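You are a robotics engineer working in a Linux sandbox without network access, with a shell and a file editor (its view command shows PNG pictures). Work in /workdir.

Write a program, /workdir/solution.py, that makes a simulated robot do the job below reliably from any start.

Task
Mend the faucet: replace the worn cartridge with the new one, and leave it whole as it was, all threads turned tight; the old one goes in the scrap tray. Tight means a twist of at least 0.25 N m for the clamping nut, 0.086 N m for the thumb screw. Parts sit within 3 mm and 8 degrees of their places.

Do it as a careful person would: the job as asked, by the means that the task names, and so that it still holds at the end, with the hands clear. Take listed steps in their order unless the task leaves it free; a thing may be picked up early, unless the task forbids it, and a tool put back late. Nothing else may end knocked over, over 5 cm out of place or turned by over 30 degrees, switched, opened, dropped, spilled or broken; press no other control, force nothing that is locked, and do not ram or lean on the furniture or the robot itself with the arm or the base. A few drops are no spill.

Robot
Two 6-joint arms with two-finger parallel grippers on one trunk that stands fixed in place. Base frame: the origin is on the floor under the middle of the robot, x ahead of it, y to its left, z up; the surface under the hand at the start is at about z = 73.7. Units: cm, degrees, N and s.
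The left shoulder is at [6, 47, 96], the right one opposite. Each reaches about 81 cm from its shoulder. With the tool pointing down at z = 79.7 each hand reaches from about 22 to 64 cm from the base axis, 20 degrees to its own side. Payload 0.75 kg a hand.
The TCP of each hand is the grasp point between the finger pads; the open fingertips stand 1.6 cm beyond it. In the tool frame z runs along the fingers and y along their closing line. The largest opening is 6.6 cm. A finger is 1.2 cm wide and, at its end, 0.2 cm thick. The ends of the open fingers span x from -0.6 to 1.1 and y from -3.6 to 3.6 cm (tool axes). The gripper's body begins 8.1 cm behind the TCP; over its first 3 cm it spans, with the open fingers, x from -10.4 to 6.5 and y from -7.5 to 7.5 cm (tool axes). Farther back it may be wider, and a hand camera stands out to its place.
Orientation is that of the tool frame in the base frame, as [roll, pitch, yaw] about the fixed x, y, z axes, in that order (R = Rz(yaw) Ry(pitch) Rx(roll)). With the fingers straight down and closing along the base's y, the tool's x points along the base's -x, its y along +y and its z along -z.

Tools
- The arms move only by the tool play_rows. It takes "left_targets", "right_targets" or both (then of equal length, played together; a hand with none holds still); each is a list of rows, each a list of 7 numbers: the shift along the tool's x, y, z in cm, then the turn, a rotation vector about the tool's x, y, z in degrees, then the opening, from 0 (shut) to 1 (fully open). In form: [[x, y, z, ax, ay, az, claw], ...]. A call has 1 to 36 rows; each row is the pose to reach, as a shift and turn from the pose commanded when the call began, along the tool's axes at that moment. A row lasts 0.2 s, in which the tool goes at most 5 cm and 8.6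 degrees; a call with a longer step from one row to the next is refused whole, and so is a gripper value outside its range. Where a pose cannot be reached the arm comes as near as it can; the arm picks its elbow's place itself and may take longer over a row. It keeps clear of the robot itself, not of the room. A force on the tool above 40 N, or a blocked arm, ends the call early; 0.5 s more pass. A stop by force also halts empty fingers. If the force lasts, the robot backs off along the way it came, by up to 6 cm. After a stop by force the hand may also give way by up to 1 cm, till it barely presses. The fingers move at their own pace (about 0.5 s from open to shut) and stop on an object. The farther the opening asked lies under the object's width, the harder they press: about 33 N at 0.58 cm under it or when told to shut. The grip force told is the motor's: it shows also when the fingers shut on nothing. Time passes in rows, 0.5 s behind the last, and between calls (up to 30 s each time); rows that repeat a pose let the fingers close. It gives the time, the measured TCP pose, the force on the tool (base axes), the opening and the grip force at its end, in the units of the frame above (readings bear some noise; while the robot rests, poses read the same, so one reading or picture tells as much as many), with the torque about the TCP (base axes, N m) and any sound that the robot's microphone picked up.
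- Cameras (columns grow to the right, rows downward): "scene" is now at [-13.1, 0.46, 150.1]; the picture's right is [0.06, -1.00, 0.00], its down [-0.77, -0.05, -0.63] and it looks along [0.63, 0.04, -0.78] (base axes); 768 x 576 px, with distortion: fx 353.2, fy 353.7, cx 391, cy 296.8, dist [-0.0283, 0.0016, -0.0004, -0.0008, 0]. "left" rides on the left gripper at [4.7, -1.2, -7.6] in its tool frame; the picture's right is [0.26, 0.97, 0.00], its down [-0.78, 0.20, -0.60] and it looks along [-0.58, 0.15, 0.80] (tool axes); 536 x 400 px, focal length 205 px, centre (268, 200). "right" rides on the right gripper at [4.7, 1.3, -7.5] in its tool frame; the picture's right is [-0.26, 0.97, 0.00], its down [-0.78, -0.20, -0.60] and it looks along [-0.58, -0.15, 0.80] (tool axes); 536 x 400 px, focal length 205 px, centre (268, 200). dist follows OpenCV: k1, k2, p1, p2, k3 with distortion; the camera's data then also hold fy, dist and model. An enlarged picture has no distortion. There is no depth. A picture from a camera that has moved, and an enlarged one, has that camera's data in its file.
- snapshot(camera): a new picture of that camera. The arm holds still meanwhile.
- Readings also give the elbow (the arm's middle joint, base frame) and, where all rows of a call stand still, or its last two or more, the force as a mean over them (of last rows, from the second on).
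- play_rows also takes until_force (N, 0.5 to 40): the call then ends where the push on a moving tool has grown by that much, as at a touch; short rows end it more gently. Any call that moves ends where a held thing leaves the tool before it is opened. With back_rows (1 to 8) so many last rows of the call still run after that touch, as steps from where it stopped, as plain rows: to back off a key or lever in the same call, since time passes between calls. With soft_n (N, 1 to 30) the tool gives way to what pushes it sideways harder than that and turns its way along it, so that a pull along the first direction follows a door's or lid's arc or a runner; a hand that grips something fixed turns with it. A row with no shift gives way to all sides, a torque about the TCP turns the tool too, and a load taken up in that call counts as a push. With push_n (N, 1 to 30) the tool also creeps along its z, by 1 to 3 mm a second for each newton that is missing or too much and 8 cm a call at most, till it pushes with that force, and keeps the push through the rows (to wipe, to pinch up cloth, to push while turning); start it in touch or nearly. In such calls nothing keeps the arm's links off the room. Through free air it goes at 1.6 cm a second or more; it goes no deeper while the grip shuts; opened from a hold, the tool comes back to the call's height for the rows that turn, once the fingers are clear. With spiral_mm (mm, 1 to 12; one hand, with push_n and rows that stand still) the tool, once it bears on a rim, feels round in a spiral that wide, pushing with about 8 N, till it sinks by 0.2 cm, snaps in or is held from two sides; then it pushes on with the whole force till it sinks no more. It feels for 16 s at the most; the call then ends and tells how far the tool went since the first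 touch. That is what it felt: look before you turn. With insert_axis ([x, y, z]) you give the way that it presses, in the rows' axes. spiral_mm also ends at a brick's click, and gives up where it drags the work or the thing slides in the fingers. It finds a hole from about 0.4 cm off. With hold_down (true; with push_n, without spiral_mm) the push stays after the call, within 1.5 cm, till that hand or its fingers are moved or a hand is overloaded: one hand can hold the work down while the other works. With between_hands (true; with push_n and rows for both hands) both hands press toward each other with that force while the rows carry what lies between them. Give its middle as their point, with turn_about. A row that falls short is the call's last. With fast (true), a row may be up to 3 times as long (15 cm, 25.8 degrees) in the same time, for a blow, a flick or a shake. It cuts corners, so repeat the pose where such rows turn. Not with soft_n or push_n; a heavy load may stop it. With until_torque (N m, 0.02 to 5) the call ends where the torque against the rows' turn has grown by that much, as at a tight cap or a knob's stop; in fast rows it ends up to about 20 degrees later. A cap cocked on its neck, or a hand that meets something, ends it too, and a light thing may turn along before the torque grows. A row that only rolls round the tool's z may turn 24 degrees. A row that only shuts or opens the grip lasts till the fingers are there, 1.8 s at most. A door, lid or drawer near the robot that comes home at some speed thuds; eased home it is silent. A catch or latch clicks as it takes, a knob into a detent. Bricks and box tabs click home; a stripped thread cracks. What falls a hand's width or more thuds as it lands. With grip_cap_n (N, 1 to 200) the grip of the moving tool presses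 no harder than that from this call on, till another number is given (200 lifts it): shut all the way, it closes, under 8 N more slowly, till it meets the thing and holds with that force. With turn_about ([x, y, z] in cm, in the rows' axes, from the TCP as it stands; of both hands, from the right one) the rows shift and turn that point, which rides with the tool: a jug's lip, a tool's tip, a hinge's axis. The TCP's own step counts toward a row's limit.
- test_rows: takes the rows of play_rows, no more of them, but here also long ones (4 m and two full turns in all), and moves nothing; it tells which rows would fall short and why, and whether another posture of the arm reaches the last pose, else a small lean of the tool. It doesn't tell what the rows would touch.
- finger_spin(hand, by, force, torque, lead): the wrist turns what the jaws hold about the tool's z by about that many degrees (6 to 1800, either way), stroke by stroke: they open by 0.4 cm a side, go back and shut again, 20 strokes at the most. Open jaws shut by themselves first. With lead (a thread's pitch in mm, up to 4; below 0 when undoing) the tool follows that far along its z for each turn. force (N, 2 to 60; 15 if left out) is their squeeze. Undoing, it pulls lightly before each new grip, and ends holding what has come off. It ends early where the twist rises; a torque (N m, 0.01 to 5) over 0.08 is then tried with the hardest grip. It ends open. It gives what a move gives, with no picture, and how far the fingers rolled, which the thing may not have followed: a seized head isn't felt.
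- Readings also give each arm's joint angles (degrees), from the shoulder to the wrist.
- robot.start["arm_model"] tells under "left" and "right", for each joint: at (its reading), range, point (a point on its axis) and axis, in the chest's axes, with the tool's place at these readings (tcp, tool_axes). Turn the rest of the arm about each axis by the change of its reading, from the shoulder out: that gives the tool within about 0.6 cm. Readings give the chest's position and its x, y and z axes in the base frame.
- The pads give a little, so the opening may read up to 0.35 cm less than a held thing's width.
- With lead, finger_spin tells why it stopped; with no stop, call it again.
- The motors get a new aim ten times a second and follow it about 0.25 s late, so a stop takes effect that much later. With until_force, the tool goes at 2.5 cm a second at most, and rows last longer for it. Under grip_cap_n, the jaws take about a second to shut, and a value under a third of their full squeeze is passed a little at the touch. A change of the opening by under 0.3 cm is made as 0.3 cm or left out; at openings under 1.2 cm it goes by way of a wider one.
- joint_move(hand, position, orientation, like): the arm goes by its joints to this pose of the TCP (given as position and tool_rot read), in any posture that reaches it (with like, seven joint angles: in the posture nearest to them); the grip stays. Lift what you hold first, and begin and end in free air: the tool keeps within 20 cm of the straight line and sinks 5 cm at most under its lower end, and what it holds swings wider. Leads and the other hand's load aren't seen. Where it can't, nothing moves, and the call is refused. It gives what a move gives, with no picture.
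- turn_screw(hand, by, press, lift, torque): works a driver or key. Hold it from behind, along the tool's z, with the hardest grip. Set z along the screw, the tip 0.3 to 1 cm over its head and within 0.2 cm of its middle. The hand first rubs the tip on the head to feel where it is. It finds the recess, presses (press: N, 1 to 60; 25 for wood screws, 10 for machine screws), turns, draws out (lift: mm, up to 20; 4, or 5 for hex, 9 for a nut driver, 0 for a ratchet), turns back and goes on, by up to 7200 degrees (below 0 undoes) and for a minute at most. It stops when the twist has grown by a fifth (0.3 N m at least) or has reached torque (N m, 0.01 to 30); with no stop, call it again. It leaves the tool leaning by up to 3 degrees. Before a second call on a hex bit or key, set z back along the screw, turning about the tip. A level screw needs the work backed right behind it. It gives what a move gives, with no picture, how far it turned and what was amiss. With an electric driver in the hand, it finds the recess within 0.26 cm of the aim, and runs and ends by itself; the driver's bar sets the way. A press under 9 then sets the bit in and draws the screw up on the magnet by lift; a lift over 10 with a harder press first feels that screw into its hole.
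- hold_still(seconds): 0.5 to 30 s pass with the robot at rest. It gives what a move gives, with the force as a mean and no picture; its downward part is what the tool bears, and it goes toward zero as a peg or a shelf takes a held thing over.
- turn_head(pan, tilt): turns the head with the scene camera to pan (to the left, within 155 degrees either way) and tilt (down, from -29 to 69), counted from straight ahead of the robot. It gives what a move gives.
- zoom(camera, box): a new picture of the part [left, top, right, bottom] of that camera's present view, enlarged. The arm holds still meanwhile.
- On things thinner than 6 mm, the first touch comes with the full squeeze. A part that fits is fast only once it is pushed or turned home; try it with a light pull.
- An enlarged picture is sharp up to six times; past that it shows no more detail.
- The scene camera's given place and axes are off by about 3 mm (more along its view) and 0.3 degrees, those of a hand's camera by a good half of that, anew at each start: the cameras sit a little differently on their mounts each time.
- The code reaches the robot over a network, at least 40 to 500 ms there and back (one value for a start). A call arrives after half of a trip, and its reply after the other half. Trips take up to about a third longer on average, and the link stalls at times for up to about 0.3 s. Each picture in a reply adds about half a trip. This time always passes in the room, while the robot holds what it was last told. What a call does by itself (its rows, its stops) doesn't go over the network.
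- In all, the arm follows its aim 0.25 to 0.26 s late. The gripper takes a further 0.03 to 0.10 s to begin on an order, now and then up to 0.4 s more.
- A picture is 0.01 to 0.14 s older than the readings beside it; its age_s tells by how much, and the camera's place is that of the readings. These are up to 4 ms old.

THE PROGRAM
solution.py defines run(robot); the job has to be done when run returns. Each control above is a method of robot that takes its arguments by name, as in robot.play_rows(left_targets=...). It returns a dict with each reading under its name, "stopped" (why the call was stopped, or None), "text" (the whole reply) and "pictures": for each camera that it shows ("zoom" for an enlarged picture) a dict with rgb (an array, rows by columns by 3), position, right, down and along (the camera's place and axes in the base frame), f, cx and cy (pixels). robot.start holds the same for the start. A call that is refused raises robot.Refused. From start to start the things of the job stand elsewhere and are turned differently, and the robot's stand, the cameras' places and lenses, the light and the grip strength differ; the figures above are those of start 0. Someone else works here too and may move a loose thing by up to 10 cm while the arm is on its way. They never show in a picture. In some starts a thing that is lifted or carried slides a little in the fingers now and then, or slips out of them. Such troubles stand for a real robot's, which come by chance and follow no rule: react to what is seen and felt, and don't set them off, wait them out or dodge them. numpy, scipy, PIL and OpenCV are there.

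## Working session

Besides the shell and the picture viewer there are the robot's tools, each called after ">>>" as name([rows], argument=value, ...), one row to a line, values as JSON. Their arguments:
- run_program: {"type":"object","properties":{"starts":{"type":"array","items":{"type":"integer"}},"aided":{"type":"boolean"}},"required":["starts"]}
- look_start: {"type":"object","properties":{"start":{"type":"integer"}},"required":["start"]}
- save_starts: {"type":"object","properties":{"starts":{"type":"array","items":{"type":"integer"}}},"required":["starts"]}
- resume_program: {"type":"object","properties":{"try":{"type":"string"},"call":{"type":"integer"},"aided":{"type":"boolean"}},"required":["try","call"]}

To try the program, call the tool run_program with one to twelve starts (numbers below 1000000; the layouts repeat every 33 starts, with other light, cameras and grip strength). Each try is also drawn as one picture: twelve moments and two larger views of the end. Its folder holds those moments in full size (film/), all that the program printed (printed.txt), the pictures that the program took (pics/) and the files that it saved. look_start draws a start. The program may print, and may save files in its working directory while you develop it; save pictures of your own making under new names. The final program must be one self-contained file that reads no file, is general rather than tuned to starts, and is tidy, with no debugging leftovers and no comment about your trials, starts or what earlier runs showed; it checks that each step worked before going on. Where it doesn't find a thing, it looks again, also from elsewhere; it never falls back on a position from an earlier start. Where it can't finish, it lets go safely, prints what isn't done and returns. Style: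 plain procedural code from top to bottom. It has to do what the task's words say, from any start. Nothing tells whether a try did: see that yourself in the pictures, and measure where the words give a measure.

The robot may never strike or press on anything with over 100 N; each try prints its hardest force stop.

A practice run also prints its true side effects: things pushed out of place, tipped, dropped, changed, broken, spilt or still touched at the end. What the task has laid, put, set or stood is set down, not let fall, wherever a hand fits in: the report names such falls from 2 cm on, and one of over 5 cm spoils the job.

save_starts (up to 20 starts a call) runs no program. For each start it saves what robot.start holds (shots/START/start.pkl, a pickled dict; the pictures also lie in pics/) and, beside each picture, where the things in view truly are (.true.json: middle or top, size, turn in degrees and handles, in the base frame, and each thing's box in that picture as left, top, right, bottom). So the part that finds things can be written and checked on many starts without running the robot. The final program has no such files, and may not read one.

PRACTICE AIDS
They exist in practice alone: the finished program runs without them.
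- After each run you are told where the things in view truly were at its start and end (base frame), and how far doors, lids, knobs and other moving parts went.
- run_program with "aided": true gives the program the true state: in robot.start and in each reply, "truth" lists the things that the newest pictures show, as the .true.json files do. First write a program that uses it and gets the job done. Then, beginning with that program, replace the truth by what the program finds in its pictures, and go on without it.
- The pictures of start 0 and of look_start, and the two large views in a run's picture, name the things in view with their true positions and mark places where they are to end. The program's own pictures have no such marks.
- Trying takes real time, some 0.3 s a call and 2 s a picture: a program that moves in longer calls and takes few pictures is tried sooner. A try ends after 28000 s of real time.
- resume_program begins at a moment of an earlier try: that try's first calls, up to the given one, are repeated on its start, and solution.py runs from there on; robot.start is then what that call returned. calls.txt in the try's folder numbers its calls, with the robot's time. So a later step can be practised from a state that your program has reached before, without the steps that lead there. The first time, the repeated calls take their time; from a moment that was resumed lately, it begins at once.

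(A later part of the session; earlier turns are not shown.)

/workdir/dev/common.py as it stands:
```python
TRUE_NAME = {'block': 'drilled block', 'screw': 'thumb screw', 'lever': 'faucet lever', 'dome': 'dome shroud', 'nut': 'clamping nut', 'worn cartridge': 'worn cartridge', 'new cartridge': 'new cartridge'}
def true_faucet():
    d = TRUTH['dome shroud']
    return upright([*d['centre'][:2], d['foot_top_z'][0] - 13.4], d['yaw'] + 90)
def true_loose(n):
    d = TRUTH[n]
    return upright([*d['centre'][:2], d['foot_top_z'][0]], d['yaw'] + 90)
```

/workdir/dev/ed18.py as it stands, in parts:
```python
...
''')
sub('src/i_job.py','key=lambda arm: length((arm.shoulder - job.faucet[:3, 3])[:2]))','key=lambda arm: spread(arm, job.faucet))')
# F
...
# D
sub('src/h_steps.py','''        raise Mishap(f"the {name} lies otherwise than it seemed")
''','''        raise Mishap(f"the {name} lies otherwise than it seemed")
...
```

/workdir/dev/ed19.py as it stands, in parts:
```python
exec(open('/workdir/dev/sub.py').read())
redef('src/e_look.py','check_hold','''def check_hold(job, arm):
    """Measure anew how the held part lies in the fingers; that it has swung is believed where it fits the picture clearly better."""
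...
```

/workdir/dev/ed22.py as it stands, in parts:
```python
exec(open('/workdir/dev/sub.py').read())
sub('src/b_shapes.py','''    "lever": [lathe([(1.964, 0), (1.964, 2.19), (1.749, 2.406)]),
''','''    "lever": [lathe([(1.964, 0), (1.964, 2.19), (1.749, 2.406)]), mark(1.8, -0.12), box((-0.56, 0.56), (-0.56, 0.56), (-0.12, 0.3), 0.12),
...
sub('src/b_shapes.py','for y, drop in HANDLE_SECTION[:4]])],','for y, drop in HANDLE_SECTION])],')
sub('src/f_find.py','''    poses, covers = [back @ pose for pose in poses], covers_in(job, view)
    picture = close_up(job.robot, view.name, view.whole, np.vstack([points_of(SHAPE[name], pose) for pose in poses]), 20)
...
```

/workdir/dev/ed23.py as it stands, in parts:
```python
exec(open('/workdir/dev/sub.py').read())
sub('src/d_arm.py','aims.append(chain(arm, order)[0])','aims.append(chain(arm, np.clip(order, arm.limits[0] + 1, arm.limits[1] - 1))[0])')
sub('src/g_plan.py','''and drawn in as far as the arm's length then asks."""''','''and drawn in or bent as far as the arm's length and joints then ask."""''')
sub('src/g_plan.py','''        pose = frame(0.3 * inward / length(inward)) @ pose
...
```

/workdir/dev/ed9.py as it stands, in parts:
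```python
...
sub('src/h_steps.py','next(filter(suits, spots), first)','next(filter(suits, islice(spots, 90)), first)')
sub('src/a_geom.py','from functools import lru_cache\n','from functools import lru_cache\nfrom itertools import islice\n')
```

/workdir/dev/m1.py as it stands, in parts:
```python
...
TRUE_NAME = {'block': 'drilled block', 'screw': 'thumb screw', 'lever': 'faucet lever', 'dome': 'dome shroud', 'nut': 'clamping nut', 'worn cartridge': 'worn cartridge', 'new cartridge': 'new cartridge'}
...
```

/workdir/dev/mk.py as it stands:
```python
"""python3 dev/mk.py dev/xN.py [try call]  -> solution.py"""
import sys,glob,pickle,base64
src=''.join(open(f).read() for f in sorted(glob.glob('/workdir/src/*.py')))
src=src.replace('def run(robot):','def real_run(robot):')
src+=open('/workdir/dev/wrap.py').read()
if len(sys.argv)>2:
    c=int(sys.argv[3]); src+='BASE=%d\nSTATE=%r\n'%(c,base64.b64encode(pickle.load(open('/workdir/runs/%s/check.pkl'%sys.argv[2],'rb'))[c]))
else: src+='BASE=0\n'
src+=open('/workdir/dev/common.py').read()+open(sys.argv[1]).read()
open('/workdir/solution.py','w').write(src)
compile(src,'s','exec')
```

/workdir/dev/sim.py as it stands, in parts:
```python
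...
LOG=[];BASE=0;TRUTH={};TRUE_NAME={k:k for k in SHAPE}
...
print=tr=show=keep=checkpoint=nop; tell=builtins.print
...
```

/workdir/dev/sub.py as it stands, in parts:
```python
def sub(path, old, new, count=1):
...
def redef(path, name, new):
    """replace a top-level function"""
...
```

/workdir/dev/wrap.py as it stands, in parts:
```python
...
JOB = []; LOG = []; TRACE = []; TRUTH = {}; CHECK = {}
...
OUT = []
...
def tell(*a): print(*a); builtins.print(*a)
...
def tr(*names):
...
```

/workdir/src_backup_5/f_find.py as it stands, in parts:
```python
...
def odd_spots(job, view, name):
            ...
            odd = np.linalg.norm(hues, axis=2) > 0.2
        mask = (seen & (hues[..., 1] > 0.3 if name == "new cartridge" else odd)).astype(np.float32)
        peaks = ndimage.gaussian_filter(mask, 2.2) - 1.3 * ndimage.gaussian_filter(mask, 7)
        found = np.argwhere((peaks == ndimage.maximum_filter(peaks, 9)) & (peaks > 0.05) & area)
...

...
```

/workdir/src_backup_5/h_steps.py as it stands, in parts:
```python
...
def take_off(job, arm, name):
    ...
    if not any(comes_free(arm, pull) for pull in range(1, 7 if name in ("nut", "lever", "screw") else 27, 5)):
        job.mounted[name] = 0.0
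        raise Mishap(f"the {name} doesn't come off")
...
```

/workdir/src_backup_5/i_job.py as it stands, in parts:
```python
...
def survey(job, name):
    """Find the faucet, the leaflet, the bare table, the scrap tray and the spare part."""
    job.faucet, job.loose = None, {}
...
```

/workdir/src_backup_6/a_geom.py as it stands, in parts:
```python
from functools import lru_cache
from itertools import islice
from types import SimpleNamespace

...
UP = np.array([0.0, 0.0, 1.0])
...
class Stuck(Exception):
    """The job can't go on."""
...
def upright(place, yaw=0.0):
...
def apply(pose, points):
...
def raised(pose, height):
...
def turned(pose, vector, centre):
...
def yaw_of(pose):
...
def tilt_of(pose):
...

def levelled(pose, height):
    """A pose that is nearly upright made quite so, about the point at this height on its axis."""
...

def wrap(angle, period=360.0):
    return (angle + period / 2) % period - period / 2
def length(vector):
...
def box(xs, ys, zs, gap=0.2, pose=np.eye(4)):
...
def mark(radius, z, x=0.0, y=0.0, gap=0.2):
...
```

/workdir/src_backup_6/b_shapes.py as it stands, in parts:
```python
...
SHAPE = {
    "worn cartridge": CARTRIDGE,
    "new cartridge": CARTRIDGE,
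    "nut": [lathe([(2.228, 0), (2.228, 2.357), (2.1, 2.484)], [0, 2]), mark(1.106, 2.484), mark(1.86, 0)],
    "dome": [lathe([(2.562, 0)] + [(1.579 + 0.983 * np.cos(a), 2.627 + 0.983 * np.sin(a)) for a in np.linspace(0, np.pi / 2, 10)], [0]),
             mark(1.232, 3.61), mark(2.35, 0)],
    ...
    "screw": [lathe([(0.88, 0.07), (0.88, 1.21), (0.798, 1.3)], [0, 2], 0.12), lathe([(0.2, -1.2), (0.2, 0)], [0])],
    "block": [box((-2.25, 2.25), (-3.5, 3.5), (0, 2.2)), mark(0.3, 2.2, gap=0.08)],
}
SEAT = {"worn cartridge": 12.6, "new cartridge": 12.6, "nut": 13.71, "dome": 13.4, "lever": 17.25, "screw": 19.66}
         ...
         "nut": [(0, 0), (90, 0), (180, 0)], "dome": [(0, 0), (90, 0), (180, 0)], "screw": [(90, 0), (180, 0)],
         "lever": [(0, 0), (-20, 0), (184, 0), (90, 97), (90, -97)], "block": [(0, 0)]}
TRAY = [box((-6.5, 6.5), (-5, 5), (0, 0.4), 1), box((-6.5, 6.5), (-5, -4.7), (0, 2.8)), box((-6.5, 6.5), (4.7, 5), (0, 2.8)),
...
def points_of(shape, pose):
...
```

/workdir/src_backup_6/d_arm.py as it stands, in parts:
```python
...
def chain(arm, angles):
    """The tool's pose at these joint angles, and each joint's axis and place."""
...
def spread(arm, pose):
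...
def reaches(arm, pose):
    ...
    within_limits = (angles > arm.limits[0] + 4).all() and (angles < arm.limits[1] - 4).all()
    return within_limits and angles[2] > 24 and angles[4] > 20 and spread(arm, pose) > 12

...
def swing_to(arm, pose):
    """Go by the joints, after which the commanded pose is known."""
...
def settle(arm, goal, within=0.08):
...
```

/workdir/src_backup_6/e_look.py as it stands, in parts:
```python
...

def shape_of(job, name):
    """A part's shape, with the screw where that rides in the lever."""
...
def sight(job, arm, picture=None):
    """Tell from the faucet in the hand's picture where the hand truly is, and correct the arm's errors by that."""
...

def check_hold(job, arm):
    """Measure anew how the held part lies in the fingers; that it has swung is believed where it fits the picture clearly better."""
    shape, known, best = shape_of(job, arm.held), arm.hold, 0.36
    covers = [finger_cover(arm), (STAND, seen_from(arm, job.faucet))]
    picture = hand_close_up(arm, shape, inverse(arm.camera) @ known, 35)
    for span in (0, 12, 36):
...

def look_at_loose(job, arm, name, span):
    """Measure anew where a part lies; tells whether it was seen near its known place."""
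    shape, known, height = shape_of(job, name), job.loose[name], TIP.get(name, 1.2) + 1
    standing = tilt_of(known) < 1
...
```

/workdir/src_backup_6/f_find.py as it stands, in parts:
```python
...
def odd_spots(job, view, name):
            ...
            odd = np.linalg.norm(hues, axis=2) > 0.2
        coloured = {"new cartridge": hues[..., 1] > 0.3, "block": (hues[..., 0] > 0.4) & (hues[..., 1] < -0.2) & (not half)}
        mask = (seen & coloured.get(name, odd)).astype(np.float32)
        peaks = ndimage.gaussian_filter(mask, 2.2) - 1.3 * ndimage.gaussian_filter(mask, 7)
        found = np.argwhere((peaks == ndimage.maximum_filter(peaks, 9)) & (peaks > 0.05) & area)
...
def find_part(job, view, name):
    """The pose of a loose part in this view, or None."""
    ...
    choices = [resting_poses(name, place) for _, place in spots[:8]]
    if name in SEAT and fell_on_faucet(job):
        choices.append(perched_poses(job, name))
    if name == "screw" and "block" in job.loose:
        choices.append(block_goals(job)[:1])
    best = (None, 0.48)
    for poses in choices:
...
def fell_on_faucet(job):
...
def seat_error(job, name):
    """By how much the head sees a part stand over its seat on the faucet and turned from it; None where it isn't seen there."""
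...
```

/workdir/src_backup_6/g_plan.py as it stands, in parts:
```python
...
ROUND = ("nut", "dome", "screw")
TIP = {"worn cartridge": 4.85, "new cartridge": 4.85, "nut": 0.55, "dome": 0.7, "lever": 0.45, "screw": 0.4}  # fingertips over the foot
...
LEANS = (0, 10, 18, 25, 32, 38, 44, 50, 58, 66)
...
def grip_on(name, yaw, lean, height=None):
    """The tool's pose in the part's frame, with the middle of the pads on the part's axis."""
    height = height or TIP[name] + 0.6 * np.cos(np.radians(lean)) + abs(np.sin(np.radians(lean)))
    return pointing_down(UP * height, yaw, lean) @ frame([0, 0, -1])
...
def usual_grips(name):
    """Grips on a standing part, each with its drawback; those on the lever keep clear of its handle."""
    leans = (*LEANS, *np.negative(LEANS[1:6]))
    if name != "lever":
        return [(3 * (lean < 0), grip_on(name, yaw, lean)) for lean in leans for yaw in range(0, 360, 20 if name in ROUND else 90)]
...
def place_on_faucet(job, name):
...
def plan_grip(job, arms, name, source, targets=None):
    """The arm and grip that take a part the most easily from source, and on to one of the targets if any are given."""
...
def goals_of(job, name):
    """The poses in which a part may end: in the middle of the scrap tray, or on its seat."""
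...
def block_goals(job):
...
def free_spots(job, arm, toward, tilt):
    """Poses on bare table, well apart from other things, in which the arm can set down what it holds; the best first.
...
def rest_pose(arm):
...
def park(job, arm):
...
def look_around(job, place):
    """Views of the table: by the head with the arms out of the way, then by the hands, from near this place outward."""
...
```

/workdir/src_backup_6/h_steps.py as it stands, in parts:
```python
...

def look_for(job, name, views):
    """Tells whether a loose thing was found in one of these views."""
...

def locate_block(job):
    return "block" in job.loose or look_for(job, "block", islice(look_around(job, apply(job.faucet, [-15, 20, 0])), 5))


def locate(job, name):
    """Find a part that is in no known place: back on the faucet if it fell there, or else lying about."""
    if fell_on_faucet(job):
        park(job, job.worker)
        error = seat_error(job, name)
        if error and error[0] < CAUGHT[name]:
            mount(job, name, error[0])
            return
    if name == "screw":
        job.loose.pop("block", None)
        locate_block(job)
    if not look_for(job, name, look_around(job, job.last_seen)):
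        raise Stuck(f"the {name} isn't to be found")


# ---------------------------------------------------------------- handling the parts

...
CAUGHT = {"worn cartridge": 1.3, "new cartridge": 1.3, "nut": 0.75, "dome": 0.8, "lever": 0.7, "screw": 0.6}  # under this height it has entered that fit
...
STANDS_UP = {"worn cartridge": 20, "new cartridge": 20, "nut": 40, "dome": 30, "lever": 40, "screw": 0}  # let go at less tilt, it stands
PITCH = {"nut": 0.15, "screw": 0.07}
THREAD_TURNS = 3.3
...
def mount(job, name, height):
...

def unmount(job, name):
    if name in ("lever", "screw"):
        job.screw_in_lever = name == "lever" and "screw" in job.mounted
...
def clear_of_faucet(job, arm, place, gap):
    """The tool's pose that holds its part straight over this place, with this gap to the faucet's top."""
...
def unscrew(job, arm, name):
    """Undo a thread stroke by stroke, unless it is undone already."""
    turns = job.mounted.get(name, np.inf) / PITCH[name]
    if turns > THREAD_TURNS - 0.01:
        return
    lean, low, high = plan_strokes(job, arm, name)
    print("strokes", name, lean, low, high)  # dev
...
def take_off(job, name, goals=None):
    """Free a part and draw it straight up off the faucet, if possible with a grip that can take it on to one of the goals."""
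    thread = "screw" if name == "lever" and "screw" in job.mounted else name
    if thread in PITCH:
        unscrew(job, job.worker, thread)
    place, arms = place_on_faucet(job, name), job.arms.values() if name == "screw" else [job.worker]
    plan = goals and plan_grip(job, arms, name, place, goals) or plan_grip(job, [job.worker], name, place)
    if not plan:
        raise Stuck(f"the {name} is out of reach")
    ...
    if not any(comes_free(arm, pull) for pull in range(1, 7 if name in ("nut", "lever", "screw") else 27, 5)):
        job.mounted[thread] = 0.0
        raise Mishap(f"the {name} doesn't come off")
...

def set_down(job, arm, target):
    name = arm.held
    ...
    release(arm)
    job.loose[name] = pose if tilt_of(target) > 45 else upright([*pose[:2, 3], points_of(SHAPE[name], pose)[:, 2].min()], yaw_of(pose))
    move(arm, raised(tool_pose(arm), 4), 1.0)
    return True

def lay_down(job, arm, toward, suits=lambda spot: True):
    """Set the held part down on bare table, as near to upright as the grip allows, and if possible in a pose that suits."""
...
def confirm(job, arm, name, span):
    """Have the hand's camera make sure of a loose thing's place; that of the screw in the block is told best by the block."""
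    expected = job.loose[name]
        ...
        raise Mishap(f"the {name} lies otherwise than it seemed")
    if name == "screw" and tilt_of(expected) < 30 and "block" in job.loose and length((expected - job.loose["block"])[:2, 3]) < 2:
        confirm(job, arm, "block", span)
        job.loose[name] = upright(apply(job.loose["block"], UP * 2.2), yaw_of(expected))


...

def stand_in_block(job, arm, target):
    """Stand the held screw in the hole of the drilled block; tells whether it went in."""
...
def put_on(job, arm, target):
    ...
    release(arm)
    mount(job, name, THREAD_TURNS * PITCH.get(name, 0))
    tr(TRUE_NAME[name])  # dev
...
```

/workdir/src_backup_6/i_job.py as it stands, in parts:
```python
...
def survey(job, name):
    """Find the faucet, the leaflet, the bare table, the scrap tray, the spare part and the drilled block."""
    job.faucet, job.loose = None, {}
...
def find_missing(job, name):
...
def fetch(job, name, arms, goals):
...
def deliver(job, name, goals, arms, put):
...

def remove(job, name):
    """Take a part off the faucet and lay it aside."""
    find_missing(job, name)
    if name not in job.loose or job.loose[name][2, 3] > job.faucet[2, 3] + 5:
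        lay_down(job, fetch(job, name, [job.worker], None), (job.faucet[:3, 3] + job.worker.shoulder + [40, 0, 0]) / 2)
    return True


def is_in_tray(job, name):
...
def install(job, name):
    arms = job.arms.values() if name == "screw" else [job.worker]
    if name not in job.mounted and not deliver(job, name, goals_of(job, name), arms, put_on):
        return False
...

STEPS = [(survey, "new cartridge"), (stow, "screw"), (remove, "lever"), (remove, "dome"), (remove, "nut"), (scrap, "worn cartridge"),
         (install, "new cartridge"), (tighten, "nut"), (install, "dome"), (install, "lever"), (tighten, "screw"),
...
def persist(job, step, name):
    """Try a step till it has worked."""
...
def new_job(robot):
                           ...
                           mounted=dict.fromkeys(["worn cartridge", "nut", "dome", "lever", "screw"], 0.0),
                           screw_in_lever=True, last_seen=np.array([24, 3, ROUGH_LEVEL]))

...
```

```bash
cd /workdir && cat > dev/ed24.py <<'E'
exec(open('/workdir/dev/sub.py').read())
import re,glob
sub('src/b_shapes.py','''    "block": [box((-2.25, 2.25), (-3.5, 3.5), (0, 2.2)), mark(0.3, 2.2, gap=0.08)],
''','')
sub('src/b_shapes.py',''', "block": [(0, 0)]}''','}')
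redef('src/e_look.py','shape_of','')
for f in glob.glob('/workdir/src/*.py'):
    s=open(f).read(); s=re.sub(r'shape_of\(job, ([a-z.]+)\)',r'SHAPE[\1]',s).replace('TIP.get(name, 1.2)','TIP[name]'); open(f,'w').write(s)
sub('src/f_find.py','''        coloured = {"new cartridge": hues[..., 1] > 0.3, "block": (hues[..., 0] > 0.4) & (hues[..., 1] < -0.2) & (not half)}
        mask = (seen & coloured.get(name, odd)).astype(np.float32)
''','''        mask = (seen & (hues[..., 1] > 0.3 if name == "new cartridge" else odd)).astype(np.float32)
''')
sub('src/f_find.py','''    if name == "screw" and "block" in job.loose:
        choices.append(block_goals(job)[:1])
''','')
sub('src/f_find.py','if name in SEAT and fell_on_faucet(job):','if fell_on_faucet(job):')
redef('src/g_plan.py','block_goals','')
for n in ('locate_block','look_for','stand_in_block','mount','unmount'): redef('src/h_steps.py',n,'')
redef('src/i_job.py','stow','')
sub('src/i_job.py','(stow, "screw")','(remove, "screw")')
sub('src/i_job.py','            locate_block(job)\n','')
sub('src/i_job.py','the scrap tray, the spare part and the drilled block.','the scrap tray and the spare part.')
sub('src/i_job.py','screw_in_lever=True, ','')
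redef('src/h_steps.py','locate','''def locate(job, name):
    """Find a part that is in no known place: back on the faucet if it fell there, or else lying about."""
    if fell_on_faucet(job):
        park(job, job.worker)
        error = seat_error(job, name)
        if error and error[0] < CAUGHT[name]:
            job.mounted[name] = error[0]
            return
    for view in look_around(job, job.last_seen):
        pose = find_part(job, view, name)
        if pose is not None:
            job.loose[name] = tidied(name, pose)
            print("located", name, pose[:3, 3], "tilt", tilt_of(pose)); tr(TRUE_NAME[name])  # dev
            return
    raise Stuck(f"the {name} isn't to be found")
''')
redef('src/a_geom.py','levelled','')
sub('src/a_geom.py','def wrap(','''def tilted(pose, tilt, height=0.0):
    """The pose tipped further or righted to this tilt, about the point at this height on its axis."""
    hinge = np.cross(UP, pose[:3, 2]) + [1e-9, 0, 0]
    return turned(pose, hinge / length(hinge) * (tilt - tilt_of(pose)), apply(pose, UP * height))


def wrap(''')
sub('src/e_look.py','def look_at_loose(','''def tidied(name, pose):
    """A loose part's pose as seen, made quite upright if it is nearly so; a round part that lies gets its y axis level."""
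    if tilt_of(pose) < 7:
        return tilted(pose, 0, TIP[name] + 1)
    return pose @ upright(0, np.degrees(np.arctan2(pose[2, 1], pose[2, 0]))) if name in ROUND else pose


def look_at_loose(''')
sub('src/e_look.py','levelled(pose, height)','tidied(name, pose)')
sub('src/h_steps.py','''    if name == "screw" and tilt_of(expected) < 30 and "block" in job.loose and length((expected - job.loose["block"])[:2, 3]) < 2:
        confirm(job, arm, "block", span)
        job.loose[name] = upright(apply(job.loose["block"], UP * 2.2), yaw_of(expected))
''','')
sub('src/h_steps.py',"a loose thing's place; that of the screw in the block is told best by the block.","a loose part's place.")
sub('src/h_steps.py','    unmount(job, name)\n','    del job.mounted[name]\n')
sub('src/i_job.py','        unmount(job, name)\n','        del job.mounted[name]\n')
sub('src/h_steps.py','mount(job, name, THREAD_TURNS * PITCH.get(name, 0))','job.mounted[name] = THREAD_TURNS * PITCH.get(name, 0)')
sub('src/i_job.py','mount(job, name, error[0])','job.mounted[name] = error[0]')
sub('src/h_steps.py','''    """Undo a thread stroke by stroke, unless it is undone already."""
    turns = job.mounted.get(name, np.inf) / PITCH[name]
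    if turns > THREAD_TURNS - 0.01:
        return
''','''    """Undo a thread stroke by stroke."""
    turns = job.mounted[name] / PITCH[name]
''')
sub('src/h_steps.py','''    thread = "screw" if name == "lever" and "screw" in job.mounted else name
    if thread in PITCH:
        unscrew(job, job.worker, thread)
    place, arms = place_on_faucet(job, name), job.arms.values() if name == "screw" else [job.worker]
    plan = goals and plan_grip(job, arms, name, place, goals) or plan_grip(job, [job.worker], name, place)
''','''    if name in PITCH:
        unscrew(job, job.worker, name)
    place = place_on_faucet(job, name)
    plan = goals and plan_grip(job, [job.worker], name, place, goals) or plan_grip(job, [job.worker], name, place)
''')
sub('src/h_steps.py','job.mounted[thread] = 0.0','job.mounted[name] = 0.0')
sub('src/i_job.py','''    arms = job.arms.values() if name == "screw" else [job.worker]
    if name not in job.mounted and not deliver(job, name, goals_of(job, name), arms, put_on):''','''    if name not in job.mounted and not deliver(job, name, goals_of(job, name), [job.worker], put_on):''')
sub('src/d_arm.py','within_limits and angles[2] > 24 and angles[4] > 20 and spread(arm, pose) > 12','within_limits and 24 < angles[2] < 150 and angles[4] > 20 and spread(arm, pose) > 12')
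# laying the screw on its side
sub('src/g_plan.py','''    """Grips on a standing part, each with its drawback; those on the lever keep clear of its handle."""
    leans = (*LEANS, *np.negative(LEANS[1:6]))
''','''    """Grips on a standing part, each with its drawback. The screw is to be laid on its side, and the lever's handle has to stay clear."""
    leans = (*LEANS, *np.negative(LEANS[1:6]))
    if name == "screw":
        return [(max(38 - lean, 0) / 4, grip_on(name, yaw, lean)) for lean in LEANS for yaw in range(0, 360, 20)]
''')
sub('src/h_steps.py','''    job.loose[name] = pose if tilt_of(target) > 45 else upright([*pose[:2, 3], points_of(SHAPE[name], pose)[:, 2].min()], yaw_of(pose))
''','''    job.loose[name] = at_rest(name, pose)
''')
sub('src/h_steps.py','def set_down(','''def at_rest(name, pose):
    """The pose into which a part sinks when it is let go in this one."""
    rest = tilted(pose, 0 if tilt_of(pose) < STANDS_UP[name] + 5 else 90 if tilt_of(pose) < 135 else 180)
    return tidied(name, raised(rest, points_of(SHAPE[name], pose)[:, 2].min() - points_of(SHAPE[name], rest)[:, 2].min()))


def set_down(''')
redef('src/h_steps.py','lay_down','''def lay_down(job, arm, toward, suits=lambda pose: True):
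    """Set the held part down on bare table, as near to upright as the grip allows, and if possible so that it rests in a pose that suits."""
    for tilt in (*range(0, STANDS_UP[arm.held], 9), 90, 75, 110, 60, 45, 180, 25):
        spots = free_spots(job, arm, toward, tilt)
        for first in spots:
            choices = islice(itertools.chain([first], spots), 90)
            return set_down(job, arm, next((spot for spot in choices if suits(at_rest(arm.held, spot))), first))
    raise Stuck(f"there is no room for the {arm.held}")
''')
sub('src/a_geom.py','from functools import lru_cache\nfrom itertools import islice\n','import itertools\nfrom functools import lru_cache\n')
sub('src/h_steps.py','choices = islice(','choices = itertools.islice(')
redef('src/i_job.py','remove','''def remove(job, name):
    """Take a part off the faucet and lay it aside, in such a way that it can be put back with one grip."""
    find_missing(job, name)
    if name not in job.loose or job.loose[name][2, 3] > job.faucet[2, 3] + 5:
        aside = (job.faucet[:3, 3] + job.worker.shoulder + [40, 0, 0]) / 2
        lay_down(job, fetch(job, name, [job.worker], None), aside, lambda pose: plan_grip(job, [job.worker], name, pose, goals_of(job, name)))
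    return True
''')
sub('src/h_steps.py','''    check_hold(job, arm)
    settle(arm, clear_of_faucet(job, arm, target, 0.6), 0.15)
''','''    check_hold(job, arm)
    if name == "screw":
        sight(job, arm)
    settle(arm, clear_of_faucet(job, arm, target, 0.6), 0.15)
''')
E
python3 dev/ed24.py; grep -n "block\|islice\|screw_in_lever\|mount(" src/*.py
cat > dev/x23.py <<'E'
def main(robot):
    job = new_job(robot); JOB[:] = [job]
    for arm in job.arms.values(): swing_to(arm, rest_pose(arm))
    s0 = np.array(TRUTH['thumb screw']['centre'])
    persist(job, survey, 'new cartridge')
    def st(ref):
        s = TRUTH['thumb screw']; n = sum('insert screw' in l for l in OUT[st.n:]); st.n = len(OUT)
        return '(%d,%d,%d)/%d x%d L%d' % (*np.round((np.array(s['centre']) - ref) * 10), s['tilt'], n, 180 - tilt_of(job.worker.hold))
    st.n = 0; res = []
    try:
        for k in range(3):
            persist(job, remove, 'screw')
            res.append('T' + st(job.loose['screw'][:3, 3]))
            persist(job, install, 'screw')
            res.append('F' + st(s0))
            if len(LOG) > 300: break
    finally: tell(*res)
E
cat dev/sim.py | head -60
```

```text
src/h_steps.py:219:            choices = itertools.islice(itertools.chain([first], spots), 90)
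src/i_job.py:28:        plan = other not in (name, "block") and length((pose - job.loose[name])[:2, 3]) < 10 and plan_grip(job, job.arms.values(), other, pose)
"""offline check of the planning alone: python3 dev/sim.py [starts]"""
exec(open('/workdir/dev/all.py').read())
import builtins
LOG=[];BASE=0;TRUTH={};TRUE_NAME={k:k for k in SHAPE}
def nop(*a,**k): pass
print=tr=show=keep=checkpoint=nop; tell=builtins.print
EV=[]
def play(arm,aims):
    arm.angles=joint_angles(arm,aims[-1]); arm.aim=aims[-1]
    for a in aims:
        q=joint_angles(arm,a)
        if (q<arm.limits[0]).any() or (q>arm.limits[1]).any() or q[2]<5 or q[4]<8:
            if not EV or not EV[-1].startswith('LIM'): EV.append('LIM%s'%q.round())
    return True
def follow(arm,path,push=None): return play(arm,path)
def swing_to(arm,pose): play(arm,[pose])
def set_grip(arm,o,force=200): arm.opening=arm.width=o
def grasp(arm,name,pose,force=200):
    arm.held,arm.hold=name,inverse(tool_pose(arm))@pose; arm.span=arm.width=width_in(name,inverse(arm.hold))
    e='%s:%s%d'%(name[:3],arm.side[0].upper(),round(180-tilt_of(tool_pose(arm))))+('w%.1f/%d'%(arm.span,180-tilt_of(arm.hold)) if tilt_of(pose)>30 else '')
    if not EV or EV[-1]!=e: EV.append(e)
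def sight(job,arm): arm.sightings.append(0); return True
def check_hold(job,arm): return True
def look_at_loose(*a): return True
def seat_error(*a): return 0,0
def lower(arm,target,floor,twist=0): move(arm,target@inverse(arm.hold))
def work_down(*a): return 0
def screw_in(*a): return True
def locate_tray(job): pass
def hand_view(arm): pass
def tray_is_there(*a): return True
LAST={}
def locate(job,name): job.loose[name]=LAST[name]
_ps=plan_strokes
def plan_strokes(*a):
    r=_ps(*a); EV.append('(%d)'%(r[2]-r[1])); return r
_sd=set_down
def set_down(job,arm,t):
    EV.append('@%.0f,%.0f'%tuple(t[:2,3])); LAST[arm.held]=upright([*t[:2,3],t[2,3] if tilt_of(t)<1 else job.faucet[2,3]],yaw_of(t)) if tilt_of(t)<45 else t; EV.append('t%d'%round(tilt_of(t))) if tilt_of(t)>1 else 0; _sd(job,arm,t)
def setup(s):
    T=truth(s); job=new_job(SimpleNamespace(start=start(s),Refused=OSError))
    d=T.get('dome shroud')
    if not d or 'new cartridge' not in T or 'scrap' not in T: return None
    job.faucet=F=upright([*d['centre'][:2], d['foot_top_z'][0] - 13.4], d['yaw'] + 90)
    c=T['new cartridge']; job.loose['new cartridge']=upright([*c['centre'][:2],F[2,3]],c['yaw']+90)
    job.tray=upright([*T['scrap']['top'][:2],F[2,3]],T['scrap']['yaw'])
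    l=T.get('leaflet'); job.leaflet=upright([*l['centre'][:2],F[2,3]],l['yaw']+90)@frame([-8.6,0,0]) if l else F@frame([13,-16,0])
    job.worker, job.helper = sorted(job.arms.values(), key=lambda arm: length((arm.shoulder - job.faucet[:3, 3])[:2]))
    G=apply(inverse(F),GRID); Lf=apply(inverse(job.leaflet),GRID); Tr=apply(inverse(job.tray),GRID)
    job.bare=(GRID[...,0]>24.5)&(G[...,0]>-21)&(G[...,1]<45)&(G[...,1]>-45)&~((abs(G[...,0]-3)<14)&(abs(G[...,1])<11.5))&~((abs(G[...,0]+15)<3)&(abs(G[...,1]-20)<4))&~((Lf[...,0]>-1)&(abs(Lf[...,1])<22))&~((abs(Tr[...,0])<7)&(abs(Tr[...,1])<6))
    for arm in job.arms.values(): swing_to(arm,rest_pose(arm))
    return job
if __name__=='__main__':
  for s in [int(a) for a in sys.argv[1:]] or sorted(int(x) for x in os.listdir('/workdir/shots')):
    job=setup(s)
    if not job: continue
    EV.clear(); t0=time.time()
    try:
        for step,name in STEPS:
            if step.__name__!='survey': persist(job,step,name)
```

```bash
cd /workdir && sed -i 's/other not in (name, "block") and/other != name and/' src/i_job.py && timeout 560 python3 dev/sim.py 0 3 37 27 28 26 19 20 39 14 4 48 58 | cut -c1-330
```

```text
Traceback (most recent call last):
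  File "/workdir/dev/sim.py", line 60, in <module>
    if step.__name__!='survey': persist(job,step,name)
                                ~~~~~~~^^^^^^^^^^^^^^^
  File "/workdir/src/i_job.py", line 164, in persist
    if step(job, name):
       ~~~~^^^^^^^^^^^
  File "/workdir/src/i_job.py", line 96, in scrap
    return job.tries > 5 and is_in_tray(job, name) or deliver(job, name, goals_of(job, name), job.arms.values(), set_down)
                                                      ~~~~~~~^^^^^^^^^^^^^^^^^^^^^^^^^^^^^^^^^^^^^^^^^^^^^^^^^^^^^^^^^^^^^
  File "/workdir/src/i_job.py", line 76, in deliver
    lay_down(job, arm, [28, 0, 0], lambda spot: plan_grip(job, arms, name, spot, goals))
    ~~~~~~~~^^^^^^^^^^^^^^^^^^^^^^^^^^^^^^^^^^^^^^^^^^^^^^^^^^^^^^^^^^^^^^^^^^^^^^^^^^^^
  File "/workdir/src/h_steps.py", line 216, in lay_down
    for tilt in (*range(0, STANDS_UP[arm.held], 9), 90, 75, 110, 60, 45, 180, 25):
                           ~~~~~~~~~^^^^^^^^^^
KeyError: None
```

```bash
cd /workdir && sed -i 's/else 0; _sd(job,arm,t)/else 0; return _sd(job,arm,t)/' dev/sim.py && (timeout 560 python3 dev/sim.py 0 3 37 27 28 26 19 > tmp/s1.txt & timeout 560 python3 dev/sim.py 20 39 14 4 48 58 > tmp/s2.txt; wait); cat tmp/s1.txt tmp/s2.txt | cut -c1-300
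```

```text
0 47 (180) scr:L0 scr:L38 @42,34 t75 lev:L0 @52,32 dom:L0 @38,42 (180) nut:L0 @50,42 wor:L18 @34,-10 new:L0 nut:L0 dom:L0 lev:L0 scr:L35w1.7/54 19s
3 45 (180) scr:L0 scr:L38 @34,40 t75 lev:L0 @45,44 dom:L0 @34,50 (180) nut:L0 @52,53 wor:L0 @34,-2 wor:R25 @59,-9 new:L0 nut:L0 dom:L0 lev:L0 scr:L35w1.7/55 17s
37 32 (180) scr:L0 scr:L38 @36,52 t75 lev:L0 @46,54 dom:L0 @38,62 (180) nut:L0 @58,56 wor:L0 @36,4 new:L0 nut:L0 dom:L0 lev:L0 scr:L35w1.7/54 19s
27 49 (180) scr:L0 scr:L38 @39,35 t75 lev:L0 @50,40 dom:L0 @39,46 (180) nut:L0 @32,29 wor:L44 @54,-8 new:L32 nut:L0 dom:L0 lev:L0 scr:L35w1.7/54 19s
28 36 (180) scr:L0 scr:L38 @42,50 t75 lev:L0 @52,52 dom:L0 @33,54 (180) nut:L0 @44,60 wor:L0 @42,10 new:L0 nut:L0 dom:L0 lev:L0 scr:L35w1.7/54 21s
26 40 (180) scr:L0 scr:L38 @42,44 t75 lev:L0 @52,46 dom:L0 @33,48 (180) nut:L0 @44,54 wor:L25 @40,-9 new:L0 nut:L0 dom:L0 lev:L0 scr:L35w1.7/54 21s
19 49 (180) scr:L0 scr:L38 @42,30 t75 lev:L0 @52,30 dom:L0 @33,35 (180) nut:L0 @44,41 wor:L0 @27,-6 wor:R0 @39,-22 new:L10 nut:L0 dom:L0 lev:L0 scr:L35w1.7/54 28s
20 43 (180) scr:L0 scr:L38 @45,46 t75 lev:L0 @56,46 dom:L0 @40,54 (180) nut:L0 @52,56 wor:L10 @39,-3 new:L18 nut:L0 dom:L0 lev:L0 scr:L35w1.7/55 20s
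39 57 (100) scr:L10 scr:L38 @46,26 t75 lev:L10 @46,36 dom:L10 @57,28 (130) nut:L10 @57,40 wor:L38 @33,-19 new:R10 @45,-13 new:L38 nut:L10 dom:L10 lev:L10 scr:L35w1.7/54 17s
14 52 (180) scr:L0 scr:L38 @50,38 t75 lev:L0 @60,36 dom:L0 @48,48 (180) nut:L0 @60,48 wor:L18 @47,-3 new:L0 nut:L0 dom:L0 lev:L0 scr:L35w1.7/54 22s
4 61 (100) scr:R25 scr:R38 @32,-38 t75 lev:R25 @52,-54 dom:R18 @38,-44 (80) nut:R18 @63,-61 wor:R18 @28,-23 new:R18 nut:R18 dom:R18 lev:R25 scr:R35w1.7/54 23s
48 64 (90) scr:L38 @63,26 t75 lev:L25 @64,36 dom:L25 @46,23 (80) nut:L32 nut:L25 @62,46 wor:L32 @36,-15 new:R10 @34,-1 new:L25 nut:L25 dom:L25 lev:L25 scr:L35w1.7/54 22s
58 66 (90) scr:R44 scr:R38 @40,-14 t75 lev:R66 @33,-7 t27 dom:R32 @45,-22 (80) nut:R38 nut:R32 @40,-30 wor:R32 @30,-23 new:R32 nut:R32 dom:R32 lev:R0 @34,-8 lev:R44 scr:R35w1.7/54 20s
```

```bash
cd /workdir && python3 dev/mk.py dev/x23.py
```

```text
(no output)
```

>>> run_program(starts=[26,3,37,4,48,39], aided=true)

```text
start 26: the program ran to its end; ended at 1431 s after 1316 calls; force stops 0; side effects: none; picture: runs/050_start26/film.png
truly, at the start (base frame, cm): new cartridge middle [31.4, 3.0, 78.1], turned 100.0 degrees; faucet lever middle [34.5, 23.0, 93.6], turned -83.0 degrees; dome shroud middle [37.8, 23.4, 90.0], turned -83.0 degrees; thumb screw middle [37.8, 23.4, 94.5], turned -83.0 degrees; scrap top [39.6, -8.6, 75.2], turned 7.0 degrees; drilled block middle [20.5, 41.5, 75.9], turned -83.0 degrees
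truly, at the end (base frame, cm): new cartridge middle [31.4, 3.0, 78.1], turned 100.0 degrees; faucet lever middle [34.5, 22.9, 93.4], turned -83.0 degrees; dome shroud middle [37.8, 23.4, 90.0], turned -83.0 degrees; thumb screw middle [38.3, 22.5, 95.4], turned -76.0 degrees; scrap top [39.6, -8.6, 75.2], turned 7.0 degrees; drilled block middle [20.5, 41.5, 75.9], turned -83.0 degrees; dehumidifier switch middle [52.5, -36.3, 74.0], turned to -0.0 degrees (shut 0.0, open 50.0)
truly, parts that move: dehumidifier switch turns from 0 (shut) to 50 (open) degrees: -0 at the start, -0 to -0 on the way, -0 at the end
[309] NO FIT screw
[422] NO FIT screw
[522] NO FIT screw
[621] NO FIT screw
[728] NO FIT screw
[837] NO FIT screw
[945] NO FIT screw
[1049] NO FIT screw
[1151] NO FIT screw
[1221] MISHAP the screw has swung round in the fingers
[1223] MISHAP the screw has swung round in the fingers
T(1,0,1)/90 x0 L37 F(0,0,3)/0 x11 L58 T(0,-1,-1)/90 x0 L37 F(5,-9,9)/87 x127 L67
calls 1316 pictures 366 real 1481 s

start 3: the program ran to its end; ended at 532 s after 310 calls; force stops 0; side effects: none; picture: runs/050_start3/film.png
truly, at the start (base frame, cm): new cartridge middle [27.0, -1.5, 76.4], turned 69.0 degrees; faucet lever middle [36.6, 14.0, 91.9], turned -47.0 degrees; dome shroud middle [39.1, 16.3, 88.3], turned -47.0 degrees; thumb screw middle [39.1, 16.3, 92.9], turned -47.0 degrees; scrap top [59.3, -8.6, 73.5], turned 43.0 degrees; leaflet middle [64.6, 18.7, 86.4], turned -57.0 degrees
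truly, at the end (base frame, cm): new cartridge middle [27.0, -1.5, 76.4], turned 69.0 degrees; faucet lever middle [36.6, 14.0, 91.7], turned -47.0 degrees; dome shroud middle [39.1, 16.3, 88.3], turned -47.0 degrees; thumb screw middle [39.1, 16.3, 93.1], turned 34.0 degrees; scrap top [59.3, -8.6, 73.5], turned 43.0 degrees
T(-7,3,-3)/90 x0 L38 F(0,0,2)/0 x5 L52 T(-6,3,-2)/90 x0 L38 F(0,0,2)/0 x7 L50 T(-5,3,-4)/90 x0 L38 F(0,0,2)/0 x1 L49
calls 310 pictures 70 real 500 s

start 37: the program ran to its end; ended at 445 s after 333 calls; force stops 0; side effects: none; picture: runs/050_start37/film.png
truly, at the start (base frame, cm): new cartridge middle [41.3, 20.2, 76.9], turned -55.0 degrees; faucet lever middle [31.0, 30.9, 92.3], turned -81.0 degrees; dome shroud middle [34.2, 31.5, 88.7], turned -81.0 degrees; thumb screw middle [34.2, 31.5, 93.3], turned -81.0 degrees; scrap top [36.3, 3.7, 74.0], turned -101.0 degrees; humidity dial middle [55.0, -50.3, 72.6], turned to 0.0 degrees (shut 0.0, open 180.0); dehumidifier switch middle [51.0, -27.7, 72.8], turned to -0.0 degrees (shut 0.0, open 50.0); leaflet middle [55.6, 25.1, 86.8], turned -80.0 degrees; drilled block middle [16.4, 48.9, 74.7], turned -81.0 degrees
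truly, at the end (base frame, cm): new cartridge middle [41.3, 20.2, 76.9], turned -55.0 degrees; faucet lever middle [30.9, 30.9, 92.2], turned -81.0 degrees; dome shroud middle [34.2, 31.5, 88.7], turned -81.0 degrees; thumb screw middle [34.2, 31.5, 93.5], turned -58.0 degrees; scrap top [36.3, 3.7, 74.0], turned -101.0 degrees; drilled block middle [16.4, 48.9, 74.7], turned -81.0 degrees; leaflet middle [55.6, 25.1, 86.8], turned -80.0 degrees
truly, parts that move: humidity dial turns from 0 (shut) to 180 (open) degrees: 0 at the start, 0 to 0 on the way, 0 at the end; dehumidifier switch turns from 0 (shut) to 50 (open) degrees: -0 at the start, -0 to -0 on the way, -0 at the end
[198] NO FIT screw
T(2,4,8)/90 x0 L37 F(0,0,2)/0 x17 L55 T(0,2,10)/90 x0 L37 F(0,0,2)/0 x1 L59
calls 333 pictures 76 real 457 s

start 4: the program ran to its end; ended at 958 s after 793 calls; force stops 0; side effects: none; picture: runs/050_start4/film.png
truly, at the start (base frame, cm): new cartridge middle [43.4, -14.9, 76.5], turned -100.0 degrees; faucet lever middle [43.8, 0.0, 92.0], turned -126.0 degrees; dome shroud middle [46.5, -2.0, 88.4], turned -126.0 degrees; thumb screw middle [46.5, -2.0, 93.0], turned -126.0 degrees; scrap top [28.3, -23.1, 73.6], turned -146.0 degrees; scrap tray middle [28.3, -23.1, 74.6], turned -146.0 degrees; leaflet middle [57.1, -21.5, 86.5], turned -125.0 degrees
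truly, at the end (base frame, cm): new cartridge middle [31.3, 8.2, 76.6], turned -113.0 degrees; faucet lever middle [43.8, 0.0, 91.8], turned -126.0 degrees; dome shroud middle [46.5, -2.0, 88.4], turned -126.0 degrees; thumb screw middle [46.4, -2.7, 93.9], turned 132.0 degrees; scrap top [28.3, -23.1, 73.6], turned -146.0 degrees; scrap tray middle [28.3, -23.1, 74.6], turned -146.0 degrees
[346] NO FIT screw
[474] NO FIT screw
[599] MISHAP the screw isn't on the faucet
[615] MISHAP the screw lies out of reach
[625] MISHAP the screw lies out of reach
[636] MISHAP the screw lies out of reach
[644] MISHAP the screw lies out of reach
[650] MISHAP the screw lies out of reach
[661] MISHAP the screw lies out of reach
[672] MISHAP the screw is no longer where it was
[718] MISHAP the screw lies out of reach
[740] MISHAP the screw lies out of reach
[783] MISHAP the screw is no longer where it was
[793] MISHAP the screw lies out of reach
T(-1,-1,2)/90 x0 L38 F(0,0,2)/0 x8 L51 T(2,-2,-2)/90 x0 L37
Traceback (most recent call last):
  File "solution.py", line 1714, in run
    try: main(Logged(robot))
         ~~~~^^^^^^^^^^^^^^^
  File "solution.py", line 1741, in main
    persist(job, install, 'screw')
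    ~~~~~~~^^^^^^^^^^^^^^^^^^^^^^^
  File "solution.py", line 1625, in persist
    raise Stuck("too many tries failed")
<run_path>.Stuck: too many tries failed

calls 793 pictures 276 real 999 s

start 48: the program ran to its end; ended at 538 s after 363 calls; force stops 0; side effects: none; picture: runs/050_start48/film.png
truly, at the start (base frame, cm): new cartridge middle [48.9, -7.7, 78.0], turned -68.0 degrees; faucet lever middle [52.4, 8.0, 93.4], turned -121.0 degrees; dome shroud middle [55.3, 6.3, 89.8], turned -121.0 degrees; thumb screw middle [55.3, 6.3, 94.4], turned -121.0 degrees; scrap top [36.3, -15.3, 75.1], turned 27.0 degrees; scrap tray middle [36.3, -15.3, 76.1], turned 27.0 degrees; leaflet middle [61.0, -24.6, 88.0], turned -134.0 degrees
truly, at the end (base frame, cm): new cartridge middle [48.9, -7.7, 78.0], turned -68.0 degrees; faucet lever middle [52.4, 8.0, 93.3], turned -121.0 degrees; dome shroud middle [55.3, 6.3, 89.8], turned -121.0 degrees; thumb screw middle [55.3, 6.3, 94.6], turned 55.0 degrees; scrap top [36.3, -15.3, 75.1], turned 27.0 degrees; dehumidifier switch middle [30.4, -49.9, 73.9], turned to -0.0 degrees (shut 0.0, open 50.0); humidity dial middle [19.2, -70.0, 73.7], turned to 0.0 degrees (shut 0.0, open 180.0)
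truly, parts that move: dehumidifier switch turns from 0 (shut) to 50 (open) degrees: -0 at the start, -0 to -0 on the way, -0 at the end; humidity dial turns from 0 (shut) to 180 (open) degrees: 0 at the start, 0 to 0 on the way, 0 at the end
[323] NO FIT screw
T(2,6,5)/90 x0 L39 F(0,0,2)/0 x1 L55 T(5,7,4)/90 x0 L37 F(0,0,2)/0 x13 L70
calls 363 pictures 71 real 526 s

start 39: the program ran to its end; ended at 486 s after 360 calls; force stops 0; side effects: none; picture: runs/050_start39/film.png
truly, at the start (base frame, cm): new cartridge middle [38.8, -5.7, 77.2], turned 153.0 degrees; faucet lever middle [41.8, 6.2, 92.7], turned -104.0 degrees; dome shroud middle [45.0, 5.4, 89.1], turned -104.0 degrees; thumb screw middle [45.0, 5.4, 93.6], turned -104.0 degrees; scrap top [32.6, -18.7, 74.3], turned -52.0 degrees; scrap tray middle [32.6, -18.7, 75.3], turned -52.0 degrees; drilled block middle [35.4, 28.5, 75.0], turned -104.0 degrees
truly, at the end (base frame, cm): new cartridge middle [38.8, -5.7, 77.2], turned 153.0 degrees; faucet lever middle [41.7, 6.2, 92.5], turned -104.0 degrees; dome shroud middle [45.0, 5.4, 89.1], turned -104.0 degrees; thumb screw middle [45.0, 5.4, 93.9], turned -75.0 degrees; scrap top [32.6, -18.7, 74.3], turned -52.0 degrees; dehumidifier switch middle [37.1, -55.6, 73.1], turned to -0.0 degrees (shut 0.0, open 50.0); drilled block middle [35.4, 28.5, 75.0], turned -104.0 degrees
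truly, parts that move: dehumidifier switch turns from 0 (shut) to 50 (open) degrees: -0 at the start, -0 to -0 on the way, -0 at the end
T(2,-2,6)/90 x0 L38 F(0,0,3)/0 x10 L56 T(2,-3,6)/90 x0 L38 F(0,0,3)/0 x10 L61
calls 360 pictures 73 real 511 s
```

```bash
cd /workdir && n=$(grep -n "install screw" runs/050_start26/dev.txt | head -1 | cut -d: -f1); sed -n "$n,$((n+48))p" runs/050_start26/dev.txt | cut -c1-170; python3 dev/fits.py 050_start26 "hold" 2 8
```

```text
== checkpoint 80 install screw
   loose screw 0.53 [42.62 45.72 75.67] change [0.15 0.08 0.12] [-0.19  0.3  -0.06]
   loose screw 0.54 [42.63 45.68 75.97] change [ 0.01 -0.05  0.3 ] [-0.04 -1.98 -1.31]
[90] grasp screw t 144.4 [44.09 46.43 76.77] z [-28.25 -14.33] yaw 26.9 F [14.55, 1.87, -2.71] T [-0.01, 0.37, -0.15] w 1.66 32.8
   hold screw 0.51 [ 1.04 -0.1   1.45] change [ 0.11 -0.09 -0.12] [ 0.6   0.62 -0.46]
     true thumb screw [42.6, 45.6, 78.6] 117.0 90 [77.4, 79.9]
   hold screw 0.51 [ 1.04 -0.19  1.44] change [ 0.   -0.09 -0.01] [ 0.67  0.   -0.33]
   sight 0.77 [ 0.04 -0.05 -0.06  0.04 -3.43 -0.02] [ 0.01 -0.02 -0.02  0.12 -2.9  -0.03]
      down 0 0 [0.01 0.02 1.23] [2.4, -0.5, 8.4] [37.5, 23.0, 95.8]
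      down 0 0 [0.02 0.02 1.22] [8.1, -2.0, 13.0] [37.5, 23.0, 95.7]
   hold screw 0.55 [ 1.06 -0.22  1.43] change [ 0.02 -0.03 -0.01] [ 0.33 -0.05 -0.11]
   insert screw 0 1.21
     true thumb screw [37.5, 23.0, 95.7] -29.0 2 [94.5, 97.0]
   hold screw 0.48 [ 1.02 -0.14  1.44] change [-0.04  0.08  0.  ] [-0.59 -2.42 -0.07]
      down 0 0 [ 0.02 -0.02  1.27] [1.9, -1.4, 9.9] [37.5, 23.0, 95.8]
      down 0 0 [ 0.03 -0.02  1.25] [6.7, -0.4, 15.2] [37.5, 23.0, 95.7]
   hold screw 0.52 [ 1.03 -0.23  1.41] change [ 0.01 -0.09 -0.03] [ 0.55 -0.03 -0.46]
   insert screw 1 1.26
     true thumb screw [37.5, 23.0, 95.7] -29.0 4 [94.4, 97.1]
   hold screw 0.53 [ 1.03 -0.22  1.44] change [-0.    0.01  0.03] [-0.28  0.63  0.08]
      down 0 0 [-0.01 -0.01  1.24] [2.5, -0.1, 11.0] [37.5, 23.1, 95.8]
      down 0 0 [ 0.   -0.01  1.23] [4.5, 0.9, 15.5] [37.5, 23.1, 95.7]
   hold screw 0.62 [ 1.04 -0.13  1.45] change [0.01 0.09 0.01] [-0.74  1.27  0.51]
   insert screw 2 1.22
     true thumb screw [37.5, 23.1, 95.7] -29.0 3 [94.4, 97.1]
   hold screw 0.58 [ 1.03 -0.11  1.49] change [-0.01  0.03  0.04] [-0.61  0.43  0.56]
      down 0 0 [0.02 0.   1.19] [4.5, 0.4, 11.3] [37.6, 23.0, 95.7]
      down 0 0 [0.03 0.   1.19] [3.7, 0.8, 14.5] [37.6, 23.0, 95.7]
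   hold screw 0.57 [ 1.05 -0.22  1.42] change [ 0.03 -0.12 -0.06] [ 1.07 -0.25 -0.98]
   insert screw 3 1.20
     true thumb screw [37.6, 23.0, 95.7] -30.0 1 [94.5, 97.0]
   hold screw 0.53 [ 1.06 -0.23  1.42] change [ 0.01 -0.   -0.01] [-0.01  0.2   0.01]
      down 0 0 [-0.02  0.02  1.2 ] [4.1, 0.2, 10.0] [37.2, 23.0, 95.7]
      down 0 0 [-0.01  0.02  1.18] [4.4, 0.6, 16.3] [37.2, 23.0, 95.7]
   hold screw 0.56 [ 1.11 -0.18  1.44] change [0.04 0.04 0.02] [-1.1   3.69  1.52]
   insert screw 4 1.14
     true thumb screw [37.2, 23.0, 95.7] -29.0 2 [94.4, 97.0]
   hold screw 0.55 [ 1.1  -0.11  1.45] change [-0.    0.07  0.  ] [-0.3  -0.04 -0.22]
      down 0 0 [0.06 0.12 0.98] [3.9, -0.6, 6.5] [37.7, 23.3, 95.6]
      down 0 0 [0.11 0.12 0.64] [8.2, 0.1, 13.3] [37.7, 23.3, 95.3]
      down 0 0 [0.11 0.12 0.63] [9.0, 0.2, 15.7] [37.7, 23.3, 95.3]
   hold screw 0.50 [ 1.07 -0.17  1.49] change [-0.03 -0.06  0.04] [ 0.25 -0.03  0.23]
   insert screw 5 0.63
     true thumb screw [37.7, 23.3, 95.3] -30.0 3 [93.9, 96.6]
   hold screw 0.52 [ 1.11 -0.19  1.43] change [ 0.03 -0.02 -0.06] [ 0.13  0.06 -0.13]
      down 0 0 [-0.04 -0.02  1.12] [-1.1, 2.0, 8.3] [37.3, 22.7, 95.7]
      down 0 0 [-0.03 -0.05  1.1 ] [3.2, 0.5, 14.2] [37.3, 22.7, 95.7]
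   hold screw 0.51 [ 1.09 -0.18  1.46] change [-0.02  0.02  0.03] [-0.12 -0.07  0.2 ]
   insert screw 6 1.10
311
```

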